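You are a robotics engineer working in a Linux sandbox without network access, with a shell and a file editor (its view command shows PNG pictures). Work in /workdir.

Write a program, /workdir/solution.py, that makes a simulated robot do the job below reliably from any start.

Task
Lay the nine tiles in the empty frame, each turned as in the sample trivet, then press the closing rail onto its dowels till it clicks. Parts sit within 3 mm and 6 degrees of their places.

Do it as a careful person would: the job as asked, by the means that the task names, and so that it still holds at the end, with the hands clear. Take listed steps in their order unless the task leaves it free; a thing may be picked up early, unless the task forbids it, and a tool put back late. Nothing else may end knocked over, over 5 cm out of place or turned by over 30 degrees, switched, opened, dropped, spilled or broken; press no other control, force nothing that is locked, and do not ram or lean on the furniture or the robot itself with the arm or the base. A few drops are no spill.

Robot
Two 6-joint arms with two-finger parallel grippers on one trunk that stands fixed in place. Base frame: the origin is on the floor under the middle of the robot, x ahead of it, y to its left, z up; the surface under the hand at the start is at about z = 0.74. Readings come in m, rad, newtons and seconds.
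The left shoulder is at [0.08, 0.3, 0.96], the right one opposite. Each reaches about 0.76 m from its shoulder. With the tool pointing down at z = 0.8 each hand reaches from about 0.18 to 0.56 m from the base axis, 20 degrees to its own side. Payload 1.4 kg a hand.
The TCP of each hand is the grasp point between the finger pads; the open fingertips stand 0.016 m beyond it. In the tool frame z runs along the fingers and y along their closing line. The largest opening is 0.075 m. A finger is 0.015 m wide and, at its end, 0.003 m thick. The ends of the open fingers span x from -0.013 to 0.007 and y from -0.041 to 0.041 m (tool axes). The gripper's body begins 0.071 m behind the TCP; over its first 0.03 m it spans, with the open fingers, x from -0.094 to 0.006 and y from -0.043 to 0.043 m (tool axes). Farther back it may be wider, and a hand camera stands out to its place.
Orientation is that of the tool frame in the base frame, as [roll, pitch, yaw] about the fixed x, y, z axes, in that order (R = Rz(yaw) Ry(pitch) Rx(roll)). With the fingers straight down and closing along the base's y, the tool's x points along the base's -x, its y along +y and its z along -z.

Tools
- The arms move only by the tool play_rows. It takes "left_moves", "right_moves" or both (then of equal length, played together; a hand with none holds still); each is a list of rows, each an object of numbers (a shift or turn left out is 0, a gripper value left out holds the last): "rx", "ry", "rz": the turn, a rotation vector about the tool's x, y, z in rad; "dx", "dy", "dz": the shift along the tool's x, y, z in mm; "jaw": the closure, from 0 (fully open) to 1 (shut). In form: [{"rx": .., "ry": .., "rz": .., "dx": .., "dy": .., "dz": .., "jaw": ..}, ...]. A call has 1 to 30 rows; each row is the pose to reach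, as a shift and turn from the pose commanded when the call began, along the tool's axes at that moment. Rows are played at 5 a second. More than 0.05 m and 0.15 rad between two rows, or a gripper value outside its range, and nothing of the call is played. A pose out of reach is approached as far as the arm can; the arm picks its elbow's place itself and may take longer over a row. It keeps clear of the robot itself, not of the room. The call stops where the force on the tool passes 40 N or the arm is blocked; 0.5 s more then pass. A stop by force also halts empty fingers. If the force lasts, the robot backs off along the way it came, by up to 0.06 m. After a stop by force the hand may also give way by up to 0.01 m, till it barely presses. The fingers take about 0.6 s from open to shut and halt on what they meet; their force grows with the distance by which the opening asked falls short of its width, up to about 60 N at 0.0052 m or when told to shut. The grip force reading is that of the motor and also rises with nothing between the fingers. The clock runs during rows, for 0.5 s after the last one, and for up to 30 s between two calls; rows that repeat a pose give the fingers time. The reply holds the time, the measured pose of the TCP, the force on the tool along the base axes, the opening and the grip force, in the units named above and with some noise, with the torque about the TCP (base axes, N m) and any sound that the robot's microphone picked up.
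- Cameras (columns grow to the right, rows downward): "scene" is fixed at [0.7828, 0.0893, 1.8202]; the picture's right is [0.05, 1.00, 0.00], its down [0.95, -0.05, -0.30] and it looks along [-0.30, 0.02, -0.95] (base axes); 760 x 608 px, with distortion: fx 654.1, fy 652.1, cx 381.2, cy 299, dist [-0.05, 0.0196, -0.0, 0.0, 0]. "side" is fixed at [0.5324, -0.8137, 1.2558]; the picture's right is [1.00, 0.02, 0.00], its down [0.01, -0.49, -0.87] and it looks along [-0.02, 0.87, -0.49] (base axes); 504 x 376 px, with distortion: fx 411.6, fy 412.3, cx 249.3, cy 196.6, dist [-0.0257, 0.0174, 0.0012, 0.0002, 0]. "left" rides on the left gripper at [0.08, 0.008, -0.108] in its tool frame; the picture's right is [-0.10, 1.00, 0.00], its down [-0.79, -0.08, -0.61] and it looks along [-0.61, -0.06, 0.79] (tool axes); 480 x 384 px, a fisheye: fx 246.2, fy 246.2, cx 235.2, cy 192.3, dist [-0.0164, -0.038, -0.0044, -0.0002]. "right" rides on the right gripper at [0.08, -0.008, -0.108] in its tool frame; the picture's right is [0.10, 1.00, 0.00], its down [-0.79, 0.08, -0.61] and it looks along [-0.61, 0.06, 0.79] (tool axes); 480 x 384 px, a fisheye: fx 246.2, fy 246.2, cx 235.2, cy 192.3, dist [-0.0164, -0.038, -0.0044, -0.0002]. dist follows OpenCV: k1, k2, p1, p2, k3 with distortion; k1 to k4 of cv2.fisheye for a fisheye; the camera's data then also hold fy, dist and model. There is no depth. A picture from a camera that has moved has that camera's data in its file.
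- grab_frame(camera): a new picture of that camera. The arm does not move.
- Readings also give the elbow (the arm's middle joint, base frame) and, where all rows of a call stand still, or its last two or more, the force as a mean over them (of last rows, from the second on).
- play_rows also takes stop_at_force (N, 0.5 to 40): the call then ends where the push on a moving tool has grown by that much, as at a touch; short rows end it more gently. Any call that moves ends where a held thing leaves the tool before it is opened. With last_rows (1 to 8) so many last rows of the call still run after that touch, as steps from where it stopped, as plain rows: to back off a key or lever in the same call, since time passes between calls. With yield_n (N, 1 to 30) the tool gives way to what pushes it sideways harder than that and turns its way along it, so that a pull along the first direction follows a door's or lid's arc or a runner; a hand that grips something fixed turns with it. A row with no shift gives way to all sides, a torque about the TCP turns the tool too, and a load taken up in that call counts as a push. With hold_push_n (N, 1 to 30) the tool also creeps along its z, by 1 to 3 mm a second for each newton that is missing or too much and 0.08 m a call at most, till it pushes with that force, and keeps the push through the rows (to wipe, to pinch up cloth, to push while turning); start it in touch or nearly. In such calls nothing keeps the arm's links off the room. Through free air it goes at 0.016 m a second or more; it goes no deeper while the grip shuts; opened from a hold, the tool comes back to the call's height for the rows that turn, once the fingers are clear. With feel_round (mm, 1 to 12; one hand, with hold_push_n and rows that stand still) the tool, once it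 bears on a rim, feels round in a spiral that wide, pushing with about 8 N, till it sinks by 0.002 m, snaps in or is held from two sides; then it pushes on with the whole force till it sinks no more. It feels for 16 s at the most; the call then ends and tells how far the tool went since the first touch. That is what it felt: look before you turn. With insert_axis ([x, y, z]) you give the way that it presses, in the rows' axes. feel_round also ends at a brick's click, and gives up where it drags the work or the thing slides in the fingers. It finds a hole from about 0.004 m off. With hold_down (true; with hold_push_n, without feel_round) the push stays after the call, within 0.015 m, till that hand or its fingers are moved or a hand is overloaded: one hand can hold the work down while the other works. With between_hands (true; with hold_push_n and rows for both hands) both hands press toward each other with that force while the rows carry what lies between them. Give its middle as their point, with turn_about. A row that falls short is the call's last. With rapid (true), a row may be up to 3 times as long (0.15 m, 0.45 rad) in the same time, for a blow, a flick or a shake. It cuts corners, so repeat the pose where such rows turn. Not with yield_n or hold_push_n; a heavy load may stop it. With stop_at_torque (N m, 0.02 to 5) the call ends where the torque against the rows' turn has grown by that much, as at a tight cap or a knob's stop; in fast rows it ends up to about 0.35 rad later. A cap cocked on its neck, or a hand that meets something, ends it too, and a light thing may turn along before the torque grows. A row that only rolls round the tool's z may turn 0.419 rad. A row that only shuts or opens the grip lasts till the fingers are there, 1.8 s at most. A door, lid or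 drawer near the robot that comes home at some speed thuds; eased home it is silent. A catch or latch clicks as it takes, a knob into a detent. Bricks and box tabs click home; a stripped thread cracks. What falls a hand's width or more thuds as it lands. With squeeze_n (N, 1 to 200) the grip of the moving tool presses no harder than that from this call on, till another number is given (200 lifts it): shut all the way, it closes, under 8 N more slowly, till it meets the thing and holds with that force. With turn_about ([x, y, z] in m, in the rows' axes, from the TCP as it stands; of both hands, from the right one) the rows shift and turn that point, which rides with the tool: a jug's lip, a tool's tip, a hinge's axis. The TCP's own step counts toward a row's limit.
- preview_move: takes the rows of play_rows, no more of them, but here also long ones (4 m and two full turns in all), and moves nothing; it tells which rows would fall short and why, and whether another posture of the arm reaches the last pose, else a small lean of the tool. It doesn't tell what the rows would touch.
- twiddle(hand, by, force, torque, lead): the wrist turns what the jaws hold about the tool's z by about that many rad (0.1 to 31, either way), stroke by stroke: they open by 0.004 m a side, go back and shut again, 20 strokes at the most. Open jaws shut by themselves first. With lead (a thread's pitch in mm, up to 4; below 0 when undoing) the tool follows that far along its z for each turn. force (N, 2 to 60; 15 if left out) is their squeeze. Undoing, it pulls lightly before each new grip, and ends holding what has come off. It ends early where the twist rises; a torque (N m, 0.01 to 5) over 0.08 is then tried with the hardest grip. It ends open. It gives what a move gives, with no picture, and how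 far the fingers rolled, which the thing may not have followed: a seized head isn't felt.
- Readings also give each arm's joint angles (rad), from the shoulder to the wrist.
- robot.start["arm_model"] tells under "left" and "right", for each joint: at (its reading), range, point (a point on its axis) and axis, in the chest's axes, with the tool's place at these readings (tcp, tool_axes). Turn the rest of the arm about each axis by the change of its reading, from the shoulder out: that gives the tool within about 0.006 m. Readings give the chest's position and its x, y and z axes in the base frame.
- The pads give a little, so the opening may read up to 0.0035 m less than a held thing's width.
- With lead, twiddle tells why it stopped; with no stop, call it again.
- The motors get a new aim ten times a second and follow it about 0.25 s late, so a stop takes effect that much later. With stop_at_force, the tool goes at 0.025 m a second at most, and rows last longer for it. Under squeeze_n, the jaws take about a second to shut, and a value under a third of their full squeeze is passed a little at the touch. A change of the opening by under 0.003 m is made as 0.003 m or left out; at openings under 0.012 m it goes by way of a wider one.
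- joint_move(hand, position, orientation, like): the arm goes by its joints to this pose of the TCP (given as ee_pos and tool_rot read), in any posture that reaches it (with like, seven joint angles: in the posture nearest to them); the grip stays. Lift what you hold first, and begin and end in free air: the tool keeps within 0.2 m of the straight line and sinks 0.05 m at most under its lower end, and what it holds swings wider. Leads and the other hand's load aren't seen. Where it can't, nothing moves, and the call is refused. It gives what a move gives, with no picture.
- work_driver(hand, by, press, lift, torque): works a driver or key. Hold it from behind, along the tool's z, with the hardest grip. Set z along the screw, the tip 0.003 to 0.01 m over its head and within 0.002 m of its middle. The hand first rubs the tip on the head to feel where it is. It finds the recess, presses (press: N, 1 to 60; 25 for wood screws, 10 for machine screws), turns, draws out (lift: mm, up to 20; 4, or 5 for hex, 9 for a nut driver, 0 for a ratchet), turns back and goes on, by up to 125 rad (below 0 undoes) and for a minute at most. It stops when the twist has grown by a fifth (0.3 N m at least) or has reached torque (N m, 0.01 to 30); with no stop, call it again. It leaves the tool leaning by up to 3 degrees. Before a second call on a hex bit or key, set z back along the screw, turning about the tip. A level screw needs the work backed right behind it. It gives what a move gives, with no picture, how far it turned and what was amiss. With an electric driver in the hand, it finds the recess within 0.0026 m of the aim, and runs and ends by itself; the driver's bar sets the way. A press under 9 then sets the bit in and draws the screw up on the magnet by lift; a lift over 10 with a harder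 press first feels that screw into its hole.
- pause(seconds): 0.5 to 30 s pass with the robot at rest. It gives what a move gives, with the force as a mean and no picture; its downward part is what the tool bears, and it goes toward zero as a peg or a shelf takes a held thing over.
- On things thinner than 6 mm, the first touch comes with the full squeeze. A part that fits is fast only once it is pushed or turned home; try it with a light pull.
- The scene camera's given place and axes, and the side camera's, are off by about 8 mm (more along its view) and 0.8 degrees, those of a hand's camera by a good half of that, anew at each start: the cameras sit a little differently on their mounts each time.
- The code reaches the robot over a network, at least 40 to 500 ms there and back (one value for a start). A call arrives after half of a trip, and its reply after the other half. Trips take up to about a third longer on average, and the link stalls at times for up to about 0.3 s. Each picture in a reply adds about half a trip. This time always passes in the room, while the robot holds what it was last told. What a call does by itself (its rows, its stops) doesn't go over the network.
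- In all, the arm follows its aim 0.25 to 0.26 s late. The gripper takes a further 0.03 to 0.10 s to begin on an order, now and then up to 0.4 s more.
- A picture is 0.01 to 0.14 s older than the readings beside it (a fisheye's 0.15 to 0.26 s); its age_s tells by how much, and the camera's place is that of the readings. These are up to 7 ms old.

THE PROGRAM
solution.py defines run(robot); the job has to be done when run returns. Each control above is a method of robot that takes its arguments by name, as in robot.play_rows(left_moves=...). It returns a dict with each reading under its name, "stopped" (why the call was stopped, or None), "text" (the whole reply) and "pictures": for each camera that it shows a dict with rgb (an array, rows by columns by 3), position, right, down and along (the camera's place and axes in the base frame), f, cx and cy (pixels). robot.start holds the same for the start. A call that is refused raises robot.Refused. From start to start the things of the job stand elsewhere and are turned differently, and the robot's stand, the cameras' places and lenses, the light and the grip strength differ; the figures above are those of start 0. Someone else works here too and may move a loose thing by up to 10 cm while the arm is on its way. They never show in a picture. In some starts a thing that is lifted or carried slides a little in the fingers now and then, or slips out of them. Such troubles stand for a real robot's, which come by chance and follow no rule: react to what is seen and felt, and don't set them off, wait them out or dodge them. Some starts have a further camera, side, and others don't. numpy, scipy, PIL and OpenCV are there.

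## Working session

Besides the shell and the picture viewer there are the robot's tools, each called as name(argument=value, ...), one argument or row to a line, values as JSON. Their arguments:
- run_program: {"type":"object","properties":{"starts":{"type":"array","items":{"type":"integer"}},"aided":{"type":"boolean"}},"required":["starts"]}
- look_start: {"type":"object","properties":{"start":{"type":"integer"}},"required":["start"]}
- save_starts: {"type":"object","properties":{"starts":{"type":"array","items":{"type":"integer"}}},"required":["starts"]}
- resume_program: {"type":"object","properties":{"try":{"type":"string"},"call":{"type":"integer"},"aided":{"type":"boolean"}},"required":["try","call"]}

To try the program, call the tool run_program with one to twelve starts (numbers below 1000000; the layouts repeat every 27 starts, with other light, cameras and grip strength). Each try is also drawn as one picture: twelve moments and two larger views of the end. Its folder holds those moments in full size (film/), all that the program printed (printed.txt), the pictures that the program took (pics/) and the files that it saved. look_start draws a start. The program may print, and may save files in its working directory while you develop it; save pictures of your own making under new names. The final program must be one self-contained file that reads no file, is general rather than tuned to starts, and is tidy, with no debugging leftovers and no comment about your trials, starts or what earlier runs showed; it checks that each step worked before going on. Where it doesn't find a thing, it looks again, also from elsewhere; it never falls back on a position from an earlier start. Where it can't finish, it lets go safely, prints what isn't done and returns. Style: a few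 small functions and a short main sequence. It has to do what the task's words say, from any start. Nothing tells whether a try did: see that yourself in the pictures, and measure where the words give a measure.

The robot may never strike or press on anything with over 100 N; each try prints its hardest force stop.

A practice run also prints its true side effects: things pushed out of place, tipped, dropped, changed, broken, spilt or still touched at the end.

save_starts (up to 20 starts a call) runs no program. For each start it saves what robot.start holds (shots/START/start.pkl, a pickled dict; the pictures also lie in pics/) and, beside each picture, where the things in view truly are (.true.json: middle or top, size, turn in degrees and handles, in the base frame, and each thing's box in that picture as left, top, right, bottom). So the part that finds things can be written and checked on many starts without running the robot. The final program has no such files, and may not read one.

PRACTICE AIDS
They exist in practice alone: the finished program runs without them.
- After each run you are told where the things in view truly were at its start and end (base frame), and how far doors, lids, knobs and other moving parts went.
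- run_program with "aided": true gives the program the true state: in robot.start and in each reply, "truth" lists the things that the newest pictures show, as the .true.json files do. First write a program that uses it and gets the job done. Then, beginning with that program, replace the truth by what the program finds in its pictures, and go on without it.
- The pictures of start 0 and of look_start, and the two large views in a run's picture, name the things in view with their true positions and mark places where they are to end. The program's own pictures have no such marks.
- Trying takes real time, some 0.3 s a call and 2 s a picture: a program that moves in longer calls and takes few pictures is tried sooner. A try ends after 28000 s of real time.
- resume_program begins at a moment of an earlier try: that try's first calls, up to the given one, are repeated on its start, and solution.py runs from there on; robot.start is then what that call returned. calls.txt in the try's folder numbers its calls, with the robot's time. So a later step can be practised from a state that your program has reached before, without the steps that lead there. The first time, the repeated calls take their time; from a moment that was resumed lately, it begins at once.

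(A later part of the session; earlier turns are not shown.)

run_program(
  starts=[2,3,6,13,1,5,19,14,21],
)

```text
start 2: the program ran to its end; ended at 1953 s after 1009 calls; force stops 0; side effects: none; picture: runs/016_start2/film.png
truly, at the start (base frame, m): green tile middle [0.644, 0.102, 0.745], turned -78.0 degrees; yellow tile middle [0.568, -0.455, 0.745], turned -162.0 degrees; blue tile middle [0.423, 0.252, 0.745], turned 108.0 degrees; yellow tile middle [0.509, -0.211, 0.745], turned 170.0 degrees; blue tile middle [0.494, -0.35, 0.745], turned -109.0 degrees; yellow tile middle [0.425, 0.377, 0.745], turned 157.0 degrees; blue tile middle [0.252, 0.069, 0.745], turned -157.0 degrees; yellow tile middle [0.381, 0.135, 0.745], turned -58.0 degrees; blue tile middle [0.515, 0.295, 0.745], turned -61.0 degrees; closing rail middle [0.255, -0.209, 0.745], turned 134.0 degrees; empty trivet frame middle [0.48, -0.05, 0.75], turned -90.0 degrees
truly, at the end (base frame, m): green tile middle [0.484, -0.049, 0.756], turned -90.0 degrees; yellow tile middle [0.484, -0.102, 0.756], turned 180.0 degrees; blue tile middle [0.434, -0.102, 0.756], turned 180.0 degrees; yellow tile middle [0.534, -0.05, 0.756], turned -90.0 degrees; blue tile middle [0.534, 0.001, 0.756], turned 0.0 degrees; yellow tile middle [0.433, -0.049, 0.756], turned 90.0 degrees; blue tile middle [0.433, 0.001, 0.756], turned 90.0 degrees; yellow tile middle [0.484, 0.001, 0.756], turned 0.0 degrees; blue tile middle [0.534, -0.102, 0.756], turned -90.0 degrees; closing rail middle [0.398, -0.05, 0.757], turned -90.0 degrees
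6.9 -51.8 750.5 y0.0 t0.0) missing [0, 0, 0, 0] call 985
 1894 STEP push_home right blue tile (420.3 -103.5 761.0 y-179.6 t0.0) lean 30 -> (-1, -1) 
 1902     p272 frame ag 0.77 NOT FOUND
 1902     p272 frame ag 0.77 NOT FOUND
Trying again: the frame does not show.
 1913 STATE at call 992
 1913 MAP frame (476.9 -51.8 750.5 y0.0 t0.0) missing [0, 0, 0, 0] call 992
 1913 STEP push_home right blue tile (420.3 -103.5 761.0 y-179.6 t0.0) lean 30 -> (-1, -1) 
 1920     p273 frame ag 0.77 NOT FOUND
 1920     p273 frame ag 0.77 NOT FOUND
Trying again: the frame does not show.
 1931 STATE at call 999
 1931 MAP frame (476.9 -51.8 750.5 y0.0 t0.0) missing [0, 0, 0, 0] call 999
 1931 STEP push_home right blue tile (420.3 -103.5 761.0 y-179.6 t0.0) lean 30 -> (-1, -1) 
 1939     p274 frame ag 0.77 NOT FOUND
 1939     p274 frame ag 0.77 NOT FOUND
Trying again: the frame does not show.
 1951    gap asked 39.5 got 39.4 F 0.0
Not done: 1 of the tiles are not laid, and the rail is not pressed home.

start 3: the program ran to its end; ended at 1154 s after 646 calls; force stops 0; side effects: none; picture: runs/016_start3/film.png
truly, at the start (base frame, m): green tile middle [0.348, 0.351, 0.745], turned -50.0 degrees; yellow tile middle [0.315, -0.195, 0.745], turned 127.0 degrees; blue tile middle [0.43, 0.101, 0.745], turned -22.0 degrees; yellow tile middle [0.446, -0.414, 0.745], turned 113.0 degrees; blue tile middle [0.667, -0.271, 0.745], turned -74.0 degrees; yellow tile middle [0.262, -0.054, 0.745], turned 92.0 degrees; blue tile middle [0.447, 0.304, 0.745], turned -157.0 degrees; yellow tile middle [0.31, 0.064, 0.745], turned -68.0 degrees; blue tile middle [0.519, 0.146, 0.745], turned 52.0 degrees; closing rail middle [0.465, -0.21, 0.745], turned 156.0 degrees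; empty trivet frame middle [0.48, -0.05, 0.75], turned -90.0 degrees
truly, at the end (base frame, m): green tile middle [0.48, -0.049, 0.756], turned -89.0 degrees; yellow tile middle [0.482, -0.1, 0.756], turned -180.0 degrees; blue tile middle [0.532, 0.002, 0.756], turned 0.0 degrees; yellow tile middle [0.43, -0.049, 0.756], turned 91.0 degrees; blue tile middle [0.532, -0.1, 0.756], turned -90.0 degrees; yellow tile middle [0.482, 0.002, 0.756], turned 0.0 degrees; blue tile middle [0.431, -0.101, 0.756], turned -180.0 degrees; yellow tile middle [0.532, -0.049, 0.756], turned -90.0 degrees; blue tile middle [0.43, 0.002, 0.756], turned 90.0 degrees; closing rail middle [0.396, -0.049, 0.757], turned -90.0 degrees
[0, 0, 0, 0] call 622
 1100 STEP push_home right blue tile (396.1 -92.4 761.0 y179.3 t0.0) lean 30 -> (-1, -1) 
 1107     p186 frame ag 0.84 NOT FOUND
 1107     p186 frame ag 0.84 NOT FOUND
Trying again: the frame does not show.
 1117 STATE at call 629
 1117 MAP frame (453.9 -41.4 750.5 y-0.6 t0.0) missing [0, 0, 0, 0] call 629
 1117 STEP push_home right blue tile (396.1 -92.4 761.0 y179.3 t0.0) lean 30 -> (-1, -1) 
 1124     p187 frame ag 0.84 NOT FOUND
 1124     p187 frame ag 0.84 NOT FOUND
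Trying again: the frame does not show.
 1126    gap asked 33.7 got 33.8 F 0.0
 1134 STATE at call 636
 1134 MAP frame (453.9 -41.4 750.5 y-0.6 t0.0) missing [0, 0, 0, 0] call 636
 1134 STEP push_home right blue tile (396.1 -92.4 761.0 y179.3 t0.0) lean 30 -> (-1, -1) 
 1142     p188 frame ag 0.84 NOT FOUND
 1142     p188 frame ag 0.84 NOT FOUND
Trying again: the frame does not show.
 1153    gap asked 39.6 got 39.7 F 0.0
Not done: 1 of the tiles are not laid, and the rail is not pressed home.

start 6: the program ran to its end; ended at 2970 s after 1492 calls; force stops 0; side effects: none; picture: runs/016_start6/film.png
truly, at the start (base frame, m): green tile middle [0.435, 0.293, 0.745], turned -1.0 degrees; yellow tile middle [0.467, -0.404, 0.745], turned 6.0 degrees; blue tile middle [0.471, 0.165, 0.745], turned -167.0 degrees; yellow tile middle [0.295, -0.179, 0.745], turned 145.0 degrees; blue tile middle [0.633, -0.352, 0.745], turned -35.0 degrees; yellow tile middle [0.312, 0.042, 0.745], turned -54.0 degrees; blue tile middle [0.461, 0.094, 0.745], turned -177.0 degrees; yellow tile middle [0.269, 0.252, 0.745], turned 19.0 degrees; blue tile middle [0.631, 0.187, 0.745], turned -67.0 degrees; closing rail middle [0.471, -0.275, 0.745], turned -158.0 degrees; empty trivet frame middle [0.48, -0.05, 0.75], turned -90.0 degrees
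truly, at the end (base frame, m): green tile middle [0.481, -0.049, 0.756], turned 0.0 degrees; yellow tile middle [0.48, 0.001, 0.756], turned 0.0 degrees; blue tile middle [0.43, -0.101, 0.756], turned -180.0 degrees; yellow tile middle [0.48, -0.101, 0.756], turned -180.0 degrees; blue tile middle [0.53, 0.001, 0.756], turned 0.0 degrees; yellow tile middle [0.531, -0.05, 0.756], turned -90.0 degrees; blue tile middle [0.53, -0.101, 0.756], turned -90.0 degrees; yellow tile middle [0.431, -0.049, 0.756], turned 90.0 degrees; blue tile middle [0.43, 0.001, 0.756], turned 90.0 degrees; closing rail middle [0.213, 0.003, 0.745], turned -179.0 degrees
384 rail ag 0.50 [-25.0 -0.7 -1.8 | 0.0 -0.1 -0.2]
 2919     p385 rail ag 0.50 [-25.0 -3.7 -2.0 | 0.0 0.0 0.1]
Trying again: the left arm does not reach a place.
 2931 STATE at call 1478
 2939     p387 frame ag 0.99 [-0.4 0.4 2.5 | 1.6 -2.2 1.4]
 2939     p387 blue tile ag 0.87 [0.4 -1.2 -0.5 | -0.1 -3.8 -0.3]
 2939     p387 yellow tile ag 0.93 [1.3 -1.1 -2.2 | 1.8 0.1 0.2]
 2939     p387 blue tile ag 0.99 [1.3 -1.6 -2.9 | 3.3 0.9 -1.3]
 2939    tile (-49.7 -51.0 10.5 y179.1 t0.0) (-49.0 1.1 10.5 y89.9 t0.0) (-50.0 50.9 10.5 y89.8 t0.0) tips [-126.3    4.6   62.8]
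 2939     p387 rail ag 0.69 NOT FOUND
 2939     p387 rail ag 0.69 NOT FOUND
 2945 MAP frame (460.8 -46.6 750.5 y0.4 t0.0) missing [0, 0, 0, 0] call 1482
 2945 STEP put_down right rail (569.9 -102.8 746.1 y89.7 t0.1) lean 20 -> None (360.0 -260.0 750.0 y90.1 t0.0)
 2955     p388 rail ag 0.69 NOT FOUND
Trying again: the rail does not lie where it was.
Not done: 0 of the tiles are not laid, and the rail is not pressed home.

start 13: the program ran to its end; ended at 3051 s after 1396 calls; force stops 0; side effects: none; picture: runs/016_start13/film.png
truly, at the start (base frame, m): green tile middle [0.523, 0.106, 0.745], turned 33.0 degrees; yellow tile middle [0.548, -0.222, 0.745], turned 162.0 degrees; blue tile middle [0.646, 0.215, 0.745], turned 150.0 degrees; yellow tile middle [0.325, -0.204, 0.745], turned 39.0 degrees; blue tile middle [0.604, -0.332, 0.745], turned -21.0 degrees; yellow tile middle [0.391, 0.113, 0.745], turned -15.0 degrees; blue tile middle [0.336, -0.104, 0.745], turned -170.0 degrees; yellow tile middle [0.417, 0.264, 0.745], turned -95.0 degrees; blue tile middle [0.549, 0.349, 0.745], turned 77.0 degrees; closing rail middle [0.308, -0.361, 0.745], turned 49.0 degrees; empty trivet frame middle [0.48, -0.05, 0.75], turned -90.0 degrees
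truly, at the end (base frame, m): green tile middle [0.478, -0.158, 0.756], turned 19.0 degrees; yellow tile middle [0.493, -0.206, 0.756], turned -161.0 degrees; blue tile middle [0.413, -0.127, 0.756], turned 109.0 degrees; yellow tile middle [0.462, -0.11, 0.756], turned 19.0 degrees; blue tile middle [0.509, -0.094, 0.756], turned 19.0 degrees; yellow tile middle [0.525, -0.141, 0.756], turned -71.0 degrees; blue tile middle [0.541, -0.189, 0.756], turned -71.0 degrees; yellow tile middle [0.429, -0.176, 0.756], turned 109.0 degrees; blue tile middle [0.446, -0.224, 0.756], turned -161.0 degrees; closing rail middle [0.308, -0.361, 0.745], turned 49.0 degrees; empty trivet frame middle [0.478, -0.159, 0.75], turned -71.0 degrees
e ag 0.80 [-0.5 -0.1 5.7 | -0.1 -3.0 0.1]
 3019     p398 blue tile ag 0.89 [-0.0 -0.7 -1.2 | 2.4 0.9 -0.2]
 3019     p398 blue tile ag 0.88 [-0.8 0.2 -1.3 | -0.4 -2.1 0.5]
 3019     p398 yellow tile ag 0.93 [0.0 -0.6 -2.9 | 3.3 -0.4 0.1]
 3019    tile (-50.7 51.0 10.5 y90.6 t0.0) (-51.2 -51.5 10.5 y179.6 t0.0) (-51.6 -0.1 10.5 y90.1 t0.0) tips [-124.8   -0.4   63. ]
 3025 MAP frame (476.4 -155.8 750.5 y18.8 t0.0) missing [0, 0, 0, 0] call 1383
 3025 STEP push_home right yellow tile (427.6 -172.6 761.0 y108.9 t0.0) lean 30 -> (-1, 0) 
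 3034     p399 frame ag 0.72 [1.8 -0.9 -4.9 | 0.2 3.2 -0.1]
 3034     p399 yellow tile ag 0.86 [0.1 -0.0 0.7 | 0.0 0.2 0.3]
 3034    tile (-50.0 0.0 10.5 y90.3 t0.0) tips [-93.9   0.4  24.6]
 3041     p400 frame ag 0.74 [0.5 1.5 0.5 | -0.1 -0.2 0.2]
 3041     p400 yellow tile ag 0.89 [-0.0 0.6 0.2 | -0.3 -0.4 0.4]
 3041    tile (-50.4 0.0 10.5 y90.3 t0.0) tips [-94.4   2.7  52.4]
Not done: 0 of the tiles are not laid, and the rail is not pressed home.

start 1: the program ran to its end; ended at 387 s after 181 calls; force stops 0; side effects: none; picture: runs/016_start1/film.png
truly, at the start (base frame, m): green tile middle [0.244, -0.068, 0.745], turned 156.0 degrees; yellow tile middle [0.632, -0.288, 0.745], turned 169.0 degrees; blue tile middle [0.47, 0.06, 0.745], turned -169.0 degrees; yellow tile middle [0.52, -0.419, 0.745], turned -115.0 degrees; blue tile middle [0.507, -0.311, 0.745], turned -123.0 degrees; yellow tile middle [0.633, -0.029, 0.745], turned -53.0 degrees; blue tile middle [0.622, 0.108, 0.745], turned 108.0 degrees; yellow tile middle [0.54, 0.188, 0.745], turned -130.0 degrees; blue tile middle [0.384, 0.242, 0.745], turned -179.0 degrees; closing rail middle [0.523, -0.544, 0.745], turned 139.0 degrees
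truly, at the end (base frame, m): green tile middle [0.244, -0.068, 0.745], turned 156.0 degrees; yellow tile middle [0.632, -0.288, 0.745], turned 169.0 degrees; blue tile middle [0.47, 0.06, 0.745], turned -169.0 degrees; yellow tile middle [0.52, -0.419, 0.745], turned -115.0 degrees; blue tile middle [0.507, -0.311, 0.745], turned -123.0 degrees; yellow tile middle [0.633, -0.029, 0.745], turned -53.0 degrees; blue tile middle [0.622, 0.108, 0.745], turned 108.0 degrees; yellow tile middle [0.54, 0.188, 0.745], turned -130.0 degrees; blue tile middle [0.384, 0.242, 0.745], turned -179.0 degrees; closing rail middle [0.524, -0.536, 0.745], turned 138.0 degrees; seedling pot middle [0.85, -0.74, 0.783], turned 180.0 degrees; empty trivet frame middle [0.481, -0.15, 0.75], turned -90.0 degrees
e ag 0.84 [-0.2 -0.0 0.1 | -0.0 -0.0 -0.0]
  352    held vs goal [-0.5 -0.7 16.7 -0.3  0.6 -0. ]
  352 RES hover [-0.7  0.5 16.3 -0.7  0.5 17.1] --
  354     p64 rail ag 0.74 [0.2 0.1 -0.3 | -0.5 -0.2 -0.1]
  354    grip (0.1 -0.2 -15.2 y-6.7 t164.8) gap 16.2 F 27.7
  354     p64 frame ag 0.89 [-1.6 2.1 -1.2 | -0.2 0.1 0.3]
  354    held vs goal [-0.5 -0.5  7.4  0.  -0.  -0.1]
  354 RES peck2 [-0.5  0.3  7.5 -0.5  0.6  7.4] --
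  363     p65 rail ag 0.75 [-0.1 0.1 -0.0 | -0.5 -0.1 0.1]
  363    grip (0.2 -0.1 -15.2 y-3.1 t164.9) gap 16.2 F 27.7
  363     p65 frame ag 0.87 [0.9 0.2 0.8 | -0.1 -0.0 0.1]
  363    held vs goal [-0.9 -0.4  7.4 -0.2 -1.2 -0.2]
  363 RES rub2.0 [-0.4  0.7  7.1 -0.4  1.2  7.7] --
  372     p66 rail ag 0.74 [-0.2 -0.1 0.4 | -0.2 0.1 0.1]
  372    grip (0.4 0.0 -15.6 y-1.4 t164.7) gap 16.2 F 27.7
  372     p66 frame ag 0.84 [0.3 -0.3 0.3 | 0.0 -0.1 -0.1]
  372    held vs goal [-0.7 -0.5  7.8 -0.2 -0.9 -0. ]
  372 RES rub2.1 [-0.5  0.6  7.5 -0.5  0.7  8.1] --

start 5: the program ran to its end; ended at 773 s after 377 calls; force stops 0; side effects: none; picture: runs/016_start5/film.png
truly, at the start (base frame, m): green tile middle [0.427, 0.053, 0.745], turned -33.0 degrees; yellow tile middle [0.681, -0.244, 0.745], turned -164.0 degrees; blue tile middle [0.547, 0.166, 0.745], turned -4.0 degrees; yellow tile middle [0.694, -0.359, 0.745], turned 162.0 degrees; blue tile middle [0.564, -0.387, 0.745], turned 56.0 degrees; yellow tile middle [0.399, 0.305, 0.745], turned -172.0 degrees; blue tile middle [0.577, 0.292, 0.745], turned -7.0 degrees; yellow tile middle [0.319, 0.098, 0.745], turned -147.0 degrees; blue tile middle [0.586, 0.09, 0.745], turned -119.0 degrees; closing rail middle [0.379, -0.378, 0.745], turned 73.0 degrees; empty trivet frame middle [0.53, -0.1, 0.75], turned -90.0 degrees
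truly, at the end (base frame, m): green tile middle [0.427, 0.053, 0.745], turned -33.0 degrees; yellow tile middle [0.681, -0.244, 0.745], turned -164.0 degrees; blue tile middle [0.547, 0.166, 0.745], turned -4.0 degrees; yellow tile middle [0.694, -0.359, 0.745], turned 162.0 degrees; blue tile middle [0.564, -0.387, 0.745], turned 56.0 degrees; yellow tile middle [0.399, 0.305, 0.745], turned -172.0 degrees; blue tile middle [0.577, 0.292, 0.745], turned -7.0 degrees; yellow tile middle [0.319, 0.098, 0.745], turned -147.0 degrees; blue tile middle [0.586, 0.09, 0.745], turned -119.0 degrees; closing rail middle [0.304, -0.041, 0.745], turned -6.0 degrees; empty trivet frame middle [0.529, -0.098, 0.75], turned -94.0 degrees
e ag 0.88 [0.2 -0.1 -0.1 | 0.1 0.1 0.1]
  741    held vs goal [-0.4  1.1 17.2 -0.2 -0.  -0.5]
  741 RES hover [ 1.1 -0.4 16.9  1.1  1.2 17.5] --
  742     p134 rail ag 0.72 [0.0 0.1 0.1 | -0.1 0.7 -0.1]
  742    grip (2.9 -0.1 -8.3 y18.5 t178.1) gap 16.3 F 26.9
  742     p134 frame ag 0.82 [0.2 -1.0 -0.7 | -0.0 -0.2 -0.3]
  742    held vs goal [ 0.2  1.  10.5 -0.6 -0.2 -0.2]
  742 RES peck2 [ 1.  -0.4  9.6  1.   0.  11.4] --
  751     p135 rail ag 0.74 [0.1 -0.1 0.0 | -0.7 0.3 -0.1]
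  751    grip (2.8 0.1 -8.3 y50.2 t177.5) gap 16.3 F 27.3
  751     p135 frame ag 0.81 [0.1 2.1 0.9 | -0.0 -0.1 0.2]
  751    held vs goal [ 0.6  1.1 10.3 -0.5 -1.3 -0.4]
  751 RES rub2.0 [ 1.1 -1.1  9.6  1.1  0.  11. ] --
  760     p136 rail ag 0.76 [0.0 0.1 0.1 | -0.2 -0.2 -0.0]
  760    grip (2.8 0.0 -8.4 y61.0 t177.6) gap 16.3 F 26.9
  760     p136 frame ag 0.81 [-0.5 0.4 -0.0 | -0.1 -0.2 -0.2]
  760    held vs goal [ 2.1  1.1 10.8 -0.4 -1.7 -0.1]
  760 RES rub2.1 [ 1.1 -2.3 10.2  1.1 -2.  11.5] --

start 19: the program ran to its end; ended at 167 s after 67 calls; force stops 0; side effects: none; picture: runs/016_start19/film.png
truly, at the start (base frame, m): green tile middle [0.344, 0.197, 0.745], turned -20.0 degrees; yellow tile middle [0.745, -0.374, 0.745], turned 61.0 degrees; blue tile middle [0.56, 0.116, 0.745], turned -164.0 degrees; yellow tile middle [0.552, -0.285, 0.745], turned -64.0 degrees; blue tile middle [0.56, -0.377, 0.745], turned 56.0 degrees; yellow tile middle [0.334, 0.313, 0.745], turned 67.0 degrees; blue tile middle [0.766, 0.157, 0.745], turned -145.0 degrees; yellow tile middle [0.366, 0.027, 0.745], turned -84.0 degrees; blue tile middle [0.466, 0.159, 0.745], turned 112.0 degrees; closing rail middle [0.475, -0.398, 0.745], turned -84.0 degrees; empty trivet frame middle [0.53, -0.05, 0.75], turned -90.0 degrees
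truly, at the end (base frame, m): green tile middle [0.344, 0.197, 0.745], turned -20.0 degrees; yellow tile middle [0.647, -0.342, 0.745], turned 47.0 degrees; blue tile middle [0.56, 0.116, 0.745], turned -164.0 degrees; yellow tile middle [0.552, -0.285, 0.745], turned -64.0 degrees; blue tile middle [0.56, -0.377, 0.745], turned 56.0 degrees; yellow tile middle [0.334, 0.313, 0.745], turned 67.0 degrees; blue tile middle [0.611, 0.256, 0.745], turned -154.0 degrees; yellow tile middle [0.366, 0.027, 0.745], turned -84.0 degrees; blue tile middle [0.466, 0.159, 0.745], turned 112.0 degrees; closing rail middle [0.475, -0.398, 0.745], turned -84.0 degrees
F [2.7, -0.9, 3.8] thing [-78.1  30.6  -1.2   0.5   0.3  -1.8]
  123 STATE at call 50
  132 MAP frame (515.6 -68.2 750.5 y-0.2 t0.0) missing [0, 0, 0, 0] call 53
  132 STEP x_drag left blue tile (675.7 164.4 750.5 y-147.3 t0.0) lean 40 -> None (576.1 248.0 750.5 y-147.3 t0.0)
  146     p22 blue tile ag 0.93 [1.9 -1.7 -1.2 | 0.1 -0.1 -0.1]
  148     p23 blue tile ag 0.84 [-1.3 -1.3 0.3 | 0.1 -0.2 -0.0]
  148 RES want [-99.6  83.6] r 603
  148     p24 blue tile ag 0.84 [-1.6 0.6 0.0 | -0.1 0.0 0.0]
  148 RES over hand [-1.7 -0.5  6.9  0.2 -0.2  0. ] F [-2.4, 1.1, 2.5] thing [ 0.  -0.   0.   0.1  0.   0. ]
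  151     p25 blue tile ag 0.84 [-2.3 0.8 -0.4 | -0.4 0.0 0.2]
  151 RES A down hand [10.  -1.5 -0.8 -0.4 -2.8  0. ] F [-4.7, -0.4, 4.0] thing [13.  -1.1 -0.4  0.4  0.2  0.2]
  155     p26 blue tile ag 0.86 [-2.2 4.7 -0.3 | -0.4 -0.0 -5.9]
  155 RES A end hand [-84.8  78.8  -0.9  -0.5  -3.7  -0.5] F [5.0, -1.2, 0.3] thing [-79.5  75.6  -0.3   0.3   0.3  -6.5]
  158 STATE at call 64

start 14: the program ran to its end; ended at 159 s after 63 calls; force stops 0; side effects: none; picture: runs/016_start14/film.png
truly, at the start (base frame, m): green tile middle [0.385, -0.006, 0.745], turned -72.0 degrees; yellow tile middle [0.529, -0.245, 0.745], turned -77.0 degrees; blue tile middle [0.369, 0.081, 0.745], turned 155.0 degrees; yellow tile middle [0.639, -0.375, 0.745], turned -78.0 degrees; blue tile middle [0.719, -0.259, 0.745], turned 100.0 degrees; yellow tile middle [0.532, 0.269, 0.745], turned 61.0 degrees; blue tile middle [0.554, 0.112, 0.745], turned -175.0 degrees; yellow tile middle [0.68, -0.016, 0.745], turned 49.0 degrees; blue tile middle [0.274, 0.231, 0.745], turned -13.0 degrees; closing rail middle [0.4, -0.388, 0.745], turned 104.0 degrees
truly, at the end (base frame, m): green tile middle [0.385, -0.006, 0.745], turned -72.0 degrees; yellow tile middle [0.529, -0.245, 0.745], turned -77.0 degrees; blue tile middle [0.369, 0.081, 0.745], turned 155.0 degrees; yellow tile middle [0.639, -0.375, 0.745], turned -78.0 degrees; blue tile middle [0.615, -0.296, 0.745], turned 103.0 degrees; yellow tile middle [0.532, 0.269, 0.745], turned 61.0 degrees; blue tile middle [0.554, 0.112, 0.745], turned -175.0 degrees; yellow tile middle [0.647, 0.164, 0.745], turned 43.0 degrees; blue tile middle [0.274, 0.231, 0.745], turned -13.0 degrees; closing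 rail middle [0.4, -0.388, 0.745], turned 104.0 degrees
ND
Trying again: the yellow tile does not lie where it was.
  117 STATE at call 46
  117 MAP frame (537.0 -107.6 750.5 y0.4 t0.0) missing [0, 0, 0, 0] call 47
  117 STEP x_drag left yellow tile (710.4 60.4 750.5 y49.1 t0.0) lean 40 -> None (645.4 173.0 750.5 y49.1 t0.0)
  136     p18 yellow tile ag 0.86 [-2.8 -2.8 -0.6 | -0.1 0.2 -0.5]
  139     p19 yellow tile ag 0.79 [-1.5 0.8 1.5 | 1.1 -0.7 0.2]
  140 RES want [-65.  112.6] r 668
  140     p20 yellow tile ag 0.77 [1.0 -0.3 1.1 | 0.0 0.2 0.1]
  140 RES over hand [-0.3  0.2  6.9  0.4 -0.1  0. ] F [6.0, 0.4, -1.0] thing [ 0.5  0.9  1.1 -0.1  0.1  0.1]
  142     p21 yellow tile ag 0.76 [-0.9 3.8 -0.3 | 0.1 0.4 0.6]
  142 RES A down hand [ 6.6 -0.8 -1.9 -0.6 -2.   0.2] F [-3.5, 1.3, 3.0] thing [ 3.8  0.9 -0.3 -0.2  0.4  0.8]
  147     p22 yellow tile ag 0.74 [-1.5 1.6 -0.7 | -0.1 -0.1 -5.3]
  147 RES A end hand [-53.  104.7  -2.3  -1.7  -3.4  -0.4] F [4.2, -1.8, 0.2] thing [-54.4 104.   -0.7  -0.   -0.1  -5.7]
  149 STATE at call 60

start 21: the program ran to its end; ended at 151 s after 66 calls; force stops 0; side effects: none; picture: runs/016_start21/film.png
truly, at the start (base frame, m): green tile middle [0.524, 0.457, 0.745], turned 101.0 degrees; yellow tile middle [0.474, -0.101, 0.745], turned 3.0 degrees; blue tile middle [0.328, 0.265, 0.745], turned -110.0 degrees; yellow tile middle [0.367, -0.159, 0.745], turned 12.0 degrees; blue tile middle [0.529, -0.289, 0.745], turned 130.0 degrees; yellow tile middle [0.495, 0.302, 0.745], turned 134.0 degrees; blue tile middle [0.728, 0.277, 0.745], turned 11.0 degrees; yellow tile middle [0.46, 0.198, 0.745], turned 135.0 degrees; blue tile middle [0.353, 0.46, 0.745], turned -178.0 degrees; closing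 rail middle [0.68, -0.173, 0.745], turned -41.0 degrees; empty trivet frame middle [0.48, 0.05, 0.75], turned -90.0 degrees
truly, at the end (base frame, m): green tile middle [0.524, 0.457, 0.745], turned 101.0 degrees; yellow tile middle [0.474, -0.101, 0.745], turned 3.0 degrees; blue tile middle [0.328, 0.265, 0.745], turned -110.0 degrees; yellow tile middle [0.367, -0.159, 0.745], turned 12.0 degrees; blue tile middle [0.529, -0.289, 0.745], turned 130.0 degrees; yellow tile middle [0.495, 0.302, 0.745], turned 134.0 degrees; blue tile middle [0.631, 0.274, 0.745], turned 14.0 degrees; yellow tile middle [0.46, 0.198, 0.745], turned 135.0 degrees; blue tile middle [0.353, 0.46, 0.745], turned -178.0 degrees; closing rail middle [0.671, -0.176, 0.745], turned -39.0 degrees
  4.4 -15.2  -0.1  -9.2   0.2] F [4.2, -0.5, 2.5] thing None
  109 STATE at call 49
  118 MAP frame (479.5 39.8 750.5 y-0.4 t0.0) missing [0, 0, 0, 0] call 52
  118 STEP x_drag left blue tile (739.6 266.4 750.5 y9.8 t0.0) lean 40 -> None (609.6 266.4 750.5 y9.8 t0.0)
  131     p22 blue tile ag 0.89 [-0.5 -3.8 -0.3 | -0.2 -0.1 -0.9]
  133     p23 blue tile ag 0.86 [0.1 -0.7 0.7 | -0.0 -0.0 -0.2]
  133 RES want [-130.    0.] r 656
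  133     p24 blue tile ag 0.86 [1.9 -1.5 -0.0 | -0.0 0.0 -0.3]
  133 RES over hand [-2.1  1.1  6.7  0.1  0.3  0.3] F [-4.4, -0.3, 1.2] thing [ 0.  0. -0. -0. -0. -0.]
  135     p25 blue tile ag 0.88 [0.7 -1.4 -1.1 | -0.1 -0.1 -0.5]
  135 RES A down hand [ 8.7  0.9 -1.6  0.  -2.3 -0. ] F [-6.6, 0.0, 3.8] thing [10.2 -0.4 -1.1 -0.1 -0.1 -0.5]
  140     p26 blue tile ag 0.85 [5.5 -0.5 -1.3 | 0.1 0.1 3.4]
  140 RES A end hand [-113.8    0.4   -1.9   -0.1   -3.6    0.4] F [4.1, 0.3, -0.5] thing [-107.4    1.    -1.3    0.1    0.1    3.8]
  141 STATE at call 63
```

```bash
cd /workdir; for s in 2 3; do echo == $s; grep -E "STEP|Trying|TEXT" runs/016_start$s/printed.txt | cut -c1-150 | head -60; done
```

```text
== 2
   50 STEP lay_tile right blue tile (491.6 -352.0 750.5 y-109.9 t0.0) lean 20 -> (1, 1) (46.5 42.5 10.3 y0.0 t0.0)
  112 STEP lay_tile left blue tile (514.6 299.7 750.5 y-61.1 t0.0) lean 38 -> (1, -1) (46.5 -42.5 10.3 y-90.0 t0.0)
  158 STEP push_home right blue tile (526.6 -91.6 761.0 y-90.0 t0.0) lean 30 -> (1, -1) 
  186 STEP spread_row right frame (477.3 -48.9 750.5 y-0.1 t0.0) lean 20 -> (1, 0) 
  217 STEP lay_tile right yellow tile (507.3 -211.7 750.5 y170.0 t0.0) lean 10 -> (1, 0) (23.5 0.0 10.3 y-90.0 t0.0)
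  274 STEP push_home right yellow tile (500.1 -49.2 761.0 y-89.8 t0.0) lean 30 -> (1, 0) 
  304 STEP lay_tile left yellow tile (378.2 138.2 750.5 y-58.7 t0.0) lean 20 -> (0, 1) (-4.3 42.5 10.3 y0.0 t0.0)
  352 STEP lay_tile right yellow tile (565.5 -458.8 750.5 y-162.4 t0.0) lean 20 -> (0, -1) (-4.3 -42.5 10.3 y180.0 t0.0)
  397 STEP spread_row right frame (477.6 -48.8 750.5 y0.1 t0.0) lean 20 -> (0, 0) 
  428 STEP lay_tile left green tile (644.6 104.3 750.5 y11.7 t0.0) lean 38 -> (0, 0) (-27.3 0.0 10.3 y0.0 t0.0)
Trying again: the green tile does not lie where it was.
  460 STEP lay_tile left green tile (657.4 158.0 750.5 y13.6 t0.0) lean 38 -> (0, 0) (-27.3 0.0 10.3 y0.0 t0.0)
  534 STEP push_home right green tile (448.8 -48.4 761.0 y0.1 t0.0) lean 30 -> (0, 0) 
  569 STEP lay_tile right blue tile (247.8 73.1 750.5 y-157.4 t0.0) lean 20 -> (-1, 1) (-55.0 42.5 10.3 y90.0 t0.0)
  622 STEP lay_tile left blue tile (422.2 256.6 750.5 y107.9 t0.0) lean 20 -> (-1, -1) (-55.0 -42.5 10.3 y180.0 t0.0)
  670 STEP spread_row right frame (477.6 -48.0 750.5 y0.1 t0.0) lean 20 -> (-1, 0) 
  711 STEP lay_tile left yellow tile (424.5 383.6 750.5 y156.3 t0.0) lean 20 -> (-1, 0) (-78.0 0.0 10.3 y90.0 t0.0)
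  763 STEP push_home right yellow tile (397.5 -46.0 761.0 y89.4 t0.0) lean 30 -> (-1, 0) 
  814 STEP push_home right yellow tile (425.7 -47.2 761.0 y89.7 t0.0) lean 30 -> (-1, 0) 
  854 STEP push_home right blue tile (426.4 3.0 761.0 y90.7 t0.0) lean 30 -> (-1, 1) 
  872 STEP push_home right blue tile (426.0 -99.5 761.0 y-179.8 t0.0) lean 30 -> (-1, -1) 
  885 STEP push_home right yellow tile (425.6 -47.3 761.0 y89.5 t0.0) lean 30 -> (-1, 0) 
  921 STEP set_rail right rail (249.9 -209.4 750.0 y-46.0 t0.0) lean 0 -> None (-84.3 0.0 10.7 y90.0 t0.0)
Trying again: the rail does not go onto its dowels.
 1140 STEP set_rail right rail (257.3 -4.0 750.0 y-90.2 t0.0) lean 0 -> None (-84.3 0.0 10.7 y-90.0 t0.0)
Trying again: the rail does not go onto its dowels.
 1341 STEP set_rail right rail (258.2 -1.6 750.0 y90.2 t0.0) lean 0 -> None (-84.3 0.0 10.7 y90.0 t0.0)
Trying again: the rail does not go onto its dowels.
 1512 STEP set_rail right rail (259.9 -1.2 750.0 y-89.6 t0.0) lean 0 -> None (-84.3 0.0 10.7 y-90.0 t0.0)
 1695 STEP press_rail right frame (478.0 -47.6 750.5 y-0.1 t0.0) lean 0 -> None 
 1712    TEXT 915 ['heard: snap']
Trying again: the rail is not on its dowels.
 1742 STEP push_home right blue tile (420.3 -0.8 761.0 y90.1 t0.0) lean 30 -> (-1, 1) 
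Trying again: the blue tile does not lie in its cell.
 1765 STEP push_home right blue tile (420.3 -103.5 761.0 y-179.6 t0.0) lean 30 -> (-1, -1) 
Trying again: the frame does not show.
 1783 STEP push_home right blue tile (420.3 -103.5 761.0 y-179.6 t0.0) lean 30 -> (-1, -1) 
Trying again: the frame does not show.
 1802 STEP push_home right blue tile (420.3 -103.5 761.0 y-179.6 t0.0) lean 30 -> (-1, -1) 
Trying again: the frame does not show.
 1820 STEP push_home right blue tile (420.3 -103.5 761.0 y-179.6 t0.0) lean 30 -> (-1, -1) 
Trying again: the frame does not show.
 1839 STEP push_home right blue tile (420.3 -103.5 761.0 y-179.6 t0.0) lean 30 -> (-1, -1) 
Trying again: the frame does not show.
 1857 STEP push_home right blue tile (420.3 -103.5 761.0 y-179.6 t0.0) lean 30 -> (-1, -1) 
Trying again: the frame does not show.
 1876 STEP push_home right blue tile (420.3 -103.5 761.0 y-179.6 t0.0) lean 30 -> (-1, -1) 
Trying again: the frame does not show.
 1894 STEP push_home right blue tile (420.3 -103.5 761.0 y-179.6 t0.0) lean 30 -> (-1, -1) 
Trying again: the frame does not show.
 1913 STEP push_home right blue tile (420.3 -103.5 761.0 y-179.6 t0.0) lean 30 -> (-1, -1) 
Trying again: the frame does not show.
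 1931 STEP push_home right blue tile (420.3 -103.5 761.0 y-179.6 t0.0) lean 30 -> (-1, -1) 
Trying again: the frame does not show.
== 3
   42 STEP lay_tile left blue tile (412.6 98.6 750.5 y-23.0 t0.0) lean 20 -> (1, 1) (46.5 42.5 10.3 y0.0 t0.0)
   89 STEP lay_tile right blue tile (646.0 -271.7 750.5 y-74.0 t0.0) lean 30 -> (1, -1) (46.5 -42.5 10.3 y-90.0 t0.0)
Trying again: the blue tile does not lie where it was.
  111 STEP lay_tile right blue tile (640.7 -198.6 750.5 y-74.3 t0.0) lean 30 -> (1, -1) (46.5 -42.5 10.3 y-90.0 t0.0)
  146 STEP spread_row right frame (460.1 -46.5 750.5 y3.2 t0.0) lean 20 -> (1, 0) 
  179 STEP lay_tile right yellow tile (291.6 62.5 750.5 y-68.1 t0.0) lean 10 -> (1, 0) (23.5 0.0 10.3 y-90.0 t0.0)
  212 STEP push_home right yellow tile (485.9 -50.3 761.0 y-89.5 t0.0) lean 30 -> (1, 0) 
  241 STEP lay_tile right yellow tile (244.0 -54.7 750.5 y91.5 t0.0) lean 20 -> (0, 1) (-4.3 42.5 10.3 y0.0 t0.0)
  289 STEP lay_tile right yellow tile (296.0 -195.9 750.5 y127.1 t0.0) lean 20 -> (0, -1) (-4.3 -42.5 10.3 y180.0 t0.0)
  325 STEP spread_row right frame (462.2 -50.3 750.5 y-0.2 t0.0) lean 20 -> (0, 0) 
  350 STEP lay_tile left green tile (332.0 348.5 750.5 y40.0 t0.0) lean 20 -> (0, 0) (-27.3 0.0 10.3 y0.0 t0.0)
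  380 STEP push_home right green tile (433.0 -51.5 761.0 y-0.6 t0.0) lean 30 -> (0, 0) 
  412 STEP lay_tile left blue tile (502.1 142.8 750.5 y51.8 t0.0) lean 20 -> (-1, 1) (-55.0 42.5 10.3 y90.0 t0.0)
  455 STEP lay_tile left blue tile (430.6 301.5 750.5 y-157.5 t0.0) lean 20 -> (-1, -1) (-55.0 -42.5 10.3 y180.0 t0.0)
  492 STEP spread_row right frame (462.4 -50.3 750.5 y-0.3 t0.0) lean 20 -> (-1, 0) 
  531 STEP lay_tile right yellow tile (425.7 -414.0 750.5 y112.7 t0.0) lean 20 -> (-1, 0) (-78.0 0.0 10.3 y90.0 t0.0)
  561 STEP push_home right yellow tile (383.1 -50.9 761.0 y90.0 t0.0) lean 30 -> (-1, 0) 
  598 STEP push_home right yellow tile (411.0 -49.6 761.0 y90.6 t0.0) lean 30 -> (-1, 0) 
  635 STEP set_rail right rail (446.1 -210.7 750.0 y-24.6 t0.0) lean 0 -> None (-84.3 0.0 10.7 y90.0 t0.0)
Trying again: the rail does not go onto its dowels.
  815 STEP set_rail right rail (258.7 99.8 750.0 y-3.2 t0.0) lean 0 -> None (-84.3 0.0 10.7 y90.0 t0.0)
  882 STEP press_rail right frame (462.3 -50.5 750.5 y-0.2 t0.0) lean 0 -> None 
  898    TEXT 537 ['heard: snap']
Trying again: the rail is not on its dowels.
  927 STEP push_home right blue tile (396.2 10.1 761.0 y88.9 t0.0) lean 30 -> (-1, 1) 
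Trying again: the blue tile does not lie in its cell.
  947 STEP push_home right blue tile (396.1 -92.4 761.0 y179.3 t0.0) lean 30 -> (-1, -1) 
Trying again: the frame does not show.
  965 STEP push_home right blue tile (396.1 -92.4 761.0 y179.3 t0.0) lean 30 -> (-1, -1) 
Trying again: the frame does not show.
  982 STEP push_home right blue tile (396.1 -92.4 761.0 y179.3 t0.0) lean 30 -> (-1, -1) 
Trying again: the frame does not show.
  998 STEP push_home right blue tile (396.1 -92.4 761.0 y179.3 t0.0) lean 30 -> (-1, -1) 
Trying again: the frame does not show.
 1015 STEP push_home right blue tile (396.1 -92.4 761.0 y179.3 t0.0) lean 30 -> (-1, -1) 
Trying again: the frame does not show.
 1032 STEP push_home right blue tile (396.1 -92.4 761.0 y179.3 t0.0) lean 30 -> (-1, -1) 
Trying again: the frame does not show.
 1049 STEP push_home right blue tile (396.1 -92.4 761.0 y179.3 t0.0) lean 30 -> (-1, -1) 
Trying again: the frame does not show.
 1066 STEP push_home right blue tile (396.1 -92.4 761.0 y179.3 t0.0) lean 30 -> (-1, -1) 
Trying again: the frame does not show.
 1083 STEP push_home right blue tile (396.1 -92.4 761.0 y179.3 t0.0) lean 30 -> (-1, -1) 
Trying again: the frame does not show.
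 1100 STEP push_home right blue tile (396.1 -92.4 761.0 y179.3 t0.0) lean 30 -> (-1, -1) 
Trying again: the frame does not show.
 1117 STEP push_home right blue tile (396.1 -92.4 761.0 y179.3 t0.0) lean 30 -> (-1, -1) 
Trying again: the frame does not show.
 1134 STEP push_home right blue tile (396.1 -92.4 761.0 y179.3 t0.0) lean 30 -> (-1, -1) 
Trying again: the frame does not show.
```

```bash
cd /workdir; for s in 1 5; do echo == $s; grep -E "RES|Trying|TEXT|STEP" runs/016_start$s/printed.txt | cut -c1-330; done
```

```text
== 1
   61 STEP x_rail right rail (538.5 -558.4 750.0 y-42.4 t0.0) lean 10 -> None (-84.3 0.0 10.7 y90.0 t0.0)
   97 RES hover [-0.6 -0.2 14.2 -0.6 -0.5 15.2] --
   99 RES peck0 [-1.1  0.2  7.8 -1.1  0.2  7.1] --
  108 RES rub0.0 [-0.8  0.6  4.  -0.8  0.6  5.7] ok
  113 RES hover [-0.   0.3 16.5 -0.   0.6 16.4] --
  132    TEXT 59 ['the right tool went since the first touch: [0.0003, 0.0004, -0.0011]']
  132 RES feel0 [ 1.5 -3.6  9.3  1.5 -2.7 11.8] --
  149    TEXT 61 ['the right tool went since the first touch: [0.0002, 0.0004, -0.0011]']
  149 RES feel1 [ 1.6 -3.5  9.2  1.6 -2.7 11.3] --
  179 RES hover [-0.3  0.4 16.8 -0.3  0.6 16.6] --
  181 RES peck2 [-0.4 -3.2  9.9 -0.3 -2.6 14.7] --
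  190 RES rub2.0 [ 0.3 -2.9  9.4  0.3 -2.2 12.1] --
  199 RES rub2.1 [ 0.5 -3.   9.3  0.5 -1.9 12. ] --
  207 RES hover [-0.7  0.1 15.8 -0.7  0.1 15.3] --
  210 RES peck0 [ 0.5 -2.1  9.3  0.5 -1.5 11.6] --
  219 RES rub0.0 [ 0.4 -2.1  9.3  0.4 -1.4 11.9] --
  228 RES rub0.1 [ 0.6 -3.3  9.3  0.7 -2.7 12.9] --
  238 RES hover [ 0.6 -1.1 15.9  0.6 -0.9 16.4] --
  257    TEXT 125 ['the right tool went since the first touch: [0.0002, 0.0004, -0.0012]']
  257 RES feel0 [ 2.3 -5.8  9.8  2.3 -5.4 12.1] --
  274    TEXT 127 ['the right tool went since the first touch: [0.0001, 0.0005, -0.0011]']
  274 RES feel1 [ 2.5 -6.   9.9  2.5 -5.3 12. ] --
  277 RES hover [ 1.   0.  14.7  1.   0.1 14.6] --
  279 RES peck2 [ 2.1 -2.9  9.7  2.1 -2.8 12. ] --
  288 RES rub2.0 [ 2.3 -2.9  9.4  2.3 -2.8 11.4] --
  297 RES rub2.1 [ 2.  -2.8  9.7  2.1 -2.7 11.9] --
  302 RES hover [-0.   1.1 17.4 -0.   1.4 17.7] --
  304 RES peck0 [-0.5  0.7  6.6 -0.5  0.7  3.7] ok
  312 RES hover [ 0.3 -0.6 16.6  0.3 -0.3 15.7] --
  331    TEXT 159 ['the right tool went since the first touch: [0.0005, 0.0004, -0.001]']
  331 RES feel0 [ 0.9 -2.3  9.7  0.9 -0.8 11.8] --
  349    TEXT 161 ['the right tool went since the first touch: [0.0001, 0.0005, -0.0012]']
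  349 RES feel1 [ 0.8 -2.3 10.1  0.8 -0.9 12.8] --
  352 RES hover [-0.7  0.5 16.3 -0.7  0.5 17.1] --
  354 RES peck2 [-0.5  0.3  7.5 -0.5  0.6  7.4] --
  363 RES rub2.0 [-0.4  0.7  7.1 -0.4  1.2  7.7] --
  372 RES rub2.1 [-0.5  0.6  7.5 -0.5  0.7  8.1] --
== 5
   58 STEP x_rail right rail (355.6 -364.7 750.0 y73.6 t0.0) lean 0 -> None (-84.3 0.0 10.7 y90.0 t0.0)
   82 RES hover [-0.5  0.4 13.9 -0.4  1.6 16.2] --
   83 RES peck0 [ 1.5 -1.2  9.2  1.5 -2.5 10.3] --
   92 RES rub0.0 [ 2.  -3.3 10.1  2.  -3.6  7.2] --
  100 RES rub0.1 [ 2.2 -3.2 11.9  2.2 -4.8 10.9] --
  106 RES hover [ 1.1  0.  14.3  1.1 -0.1 15.8] --
  125    TEXT 57 ['the right tool went since the first touch: [0.0, 0.0002, -0.0024]']
  125 RES feel0 [ 4.8  0.   3.2  4.8 -1.1  6.6] --
  142    TEXT 59 ['the right tool went since the first touch: [0.0, 0.0002, -0.001]']
  142 RES feel1 [-4.3  1.4 10.5 -4.2 -1.9  9.1] --
  158 RES hover [  0.5 -10.4  13.2   0.8  -2.6  19.6] --
  159 RES peck2 [  3.4 -11.4   8.4   3.7  -5.2  17.2] --
Trying again: the rail does not show in the fingers.
  206 STEP x_rail right rail (278.6 -47.4 750.0 y1.4 t0.0) lean 0 -> None (-84.3 0.0 10.7 y90.0 t0.0)
  238 RES hover [-0.4  1.1 15.7 -0.4  0.8 15.7] --
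  240 RES peck0 [ 1.6 -1.5  9.5  1.7 -1.5 11.7] --
  249 RES rub0.0 [-0.1  0.2  4.6 -0.1  0.1  8.5] --
  257 RES rub0.1 [-1.1 -0.1  4.5 -1.1 -3.   6.5] ok
  259 RES hover [ 0.7  0.3 17.4  0.7  0.7 17.3] --
  278    TEXT 132 ['the right tool went since the first touch: [0.0001, 0.0002, -0.0005]']
  278 RES feel0 [ 2.6 -3.5  9.5  2.6 -3.   9.1] --
  295    TEXT 134 ['the right tool went since the first touch: [0.0001, 0.0003, -0.0005]']
  295 RES feel1 [ 2.  -3.1 10.   2.  -2.7  9.9] --
  299 RES hover [ 0.6  0.5 16.6  0.6  0.4 14.7] --
  301 RES peck2 [-2.  -1.   8.4 -1.8 -0.9 -0.5] --
  309 RES rub2.0 [-2.  -0.3  8.  -1.8 -0.1 -1.2] --
  318 RES rub2.1 [-1.5  0.2  3.5 -1.3 -5.7 -1.7] --
  327 RES hover [ 0.9 -0.1 16.4  1.  -1.7 15.7] --
  329 RES peck0 [ 1.2 -0.4 10.   1.2 -0.4 10. ] --
  337 RES rub0.0 [ 2.8 -2.8  9.7  2.8 -1.3 12. ] --
  346 RES rub0.1 [ 2.  -2.1  9.8  2.  -2.2 11.8] --
  349 RES hover [ 0.3  1.1 15.8  0.3  0.9 16.7] --
  368    TEXT 174 ['the right tool went since the first touch: [0.0001, 0.0, -0.0006]']
  368 RES feel0 [-0.3 -0.1  7.2 -0.3 -0.9  5.9] --
  385    TEXT 176 ['the right tool went since the first touch: [0.0001, 0.0002, -0.0005]']
  385 RES feel1 [-0.9 -0.2  7.5 -0.9 -1.5  6. ] --
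  411 RES hover [-0.2  0.6 15.8 -0.2  0.7 16.1] --
  413 RES peck2 [-2.9 -2.3  7.4 -2.8 -4.3 14.2] --
  421 RES rub2.0 [-2.  -0.8  5.9 -1.2 -0.4 22.2] --
  430 RES rub2.1 [ 0.2 -0.3  6.6  1.1  1.3 23.6] --
Trying again: the right arm does not reach a place.
  468 STEP x_rail right rail (277.8 -41.3 750.0 y-3.1 t0.0) lean 0 -> None (-84.3 0.0 10.7 y90.0 t0.0)
  494 RES hover [-0.5  0.9 15.5 -0.5  0.5 14.9] --
  496 RES peck0 [-1.1 -0.5  5.8 -1.1 -2.3  7.4] --
  505 RES rub0.0 [-1.8 -0.3  5.3 -1.8 -2.3  7.7] --
  513 RES rub0.1 [-0.2  0.1  4.5 -0.1 -0.6  9.2] --
  515 RES hover [ 1.3  0.3 16.8  1.3  0.1 13.1] --
  534    TEXT 255 ['the right tool went since the first touch: [0.0002, 0.0002, -0.0009]']
  534 RES feel0 [ 0.7 -3.2 12.   0.7 -6.1 10.5] --
  551    TEXT 257 ['the right tool went since the first touch: [0.0001, 0.0003, -0.0007]']
  551 RES feel1 [ 1.5 -3.4 11.2  1.5 -5.6 10. ] --
  570 RES hover [ 0.   0.6 15.1  0.   0.2 16.2] --
  572 RES peck2 [-0.2 -0.2  2.2 -0.2 -0.6  5.7] ok
  577 RES hover [-0.4 -0.1 16.7 -0.4  0.2 15.2] --
  579 RES peck0 [-1.2  1.4  8.5 -1.2  2.3 11.2] --
  587 RES rub0.0 [-0.3  0.   4.7 -0.2 -0.8  7.3] --
  596 RES rub0.1 [ 0.  -0.1  4.6  0.1 -0.7  8.1] --
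  599 RES hover [-0.5  0.7 15.8 -0.4  0.4 13.6] --
  618    TEXT 301 ['the right tool went since the first touch: [0.0001, 0.0002, -0.0006]']
  618 RES feel0 [ 0.8 -3.4  9.9  0.8 -4.6 10.6] --
  635    TEXT 303 ['the right tool went since the first touch: [0.0001, 0.0003, -0.0006]']
  635 RES feel1 [ 0.9 -3.4 10.   0.9 -4.2 10.4] --
  642 RES hover [ 0.7 -0.2 16.9  0.7  0.9 15.9] --
  644 RES peck2 [ 1.4 -3.1 10.   1.4 -2.9 11.6] --
  652 RES rub2.0 [ 2.  -3.5  9.9  2.  -2.2 12.5] --
  661 RES rub2.1 [ 1.6 -3.7 10.3  1.7 -3.6 11.2] --
  669 RES hover [ 1.  -0.  14.4  1.   1.6 15.4] --
  670 RES peck0 [ 1.9 -2.1 10.4  1.9 -3.4 11.5] --
  679 RES rub0.0 [ 2.3 -3.4 11.2  2.3 -2.8 12.3] --
  687 RES rub0.1 [ 1.7 -2.6 10.3  1.7 -2.8 12.7] --
  693 RES hover [ 0.1 -0.2 17.   0.1 -0.6 15.8] --
  711    TEXT 347 ['the right tool went since the first touch: [0.0002, 0.0002, -0.0006]']
  711 RES feel0 [ 0.6 -0.8 10.1  0.6 -0.9 11.3] --
  728    TEXT 349 ['the right tool went since the first touch: [0.0001, 0.0002, -0.0006]']
  728 RES feel1 [ 0.7 -1.  10.   0.7 -1.  11.4] --
  741 RES hover [ 1.1 -0.4 16.9  1.1  1.2 17.5] --
  742 RES peck2 [ 1.  -0.4  9.6  1.   0.  11.4] --
  751 RES rub2.0 [ 1.1 -1.1  9.6  1.1  0.  11. ] --
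  760 RES rub2.1 [ 1.1 -2.3 10.2  1.1 -2.  11.5] --
```

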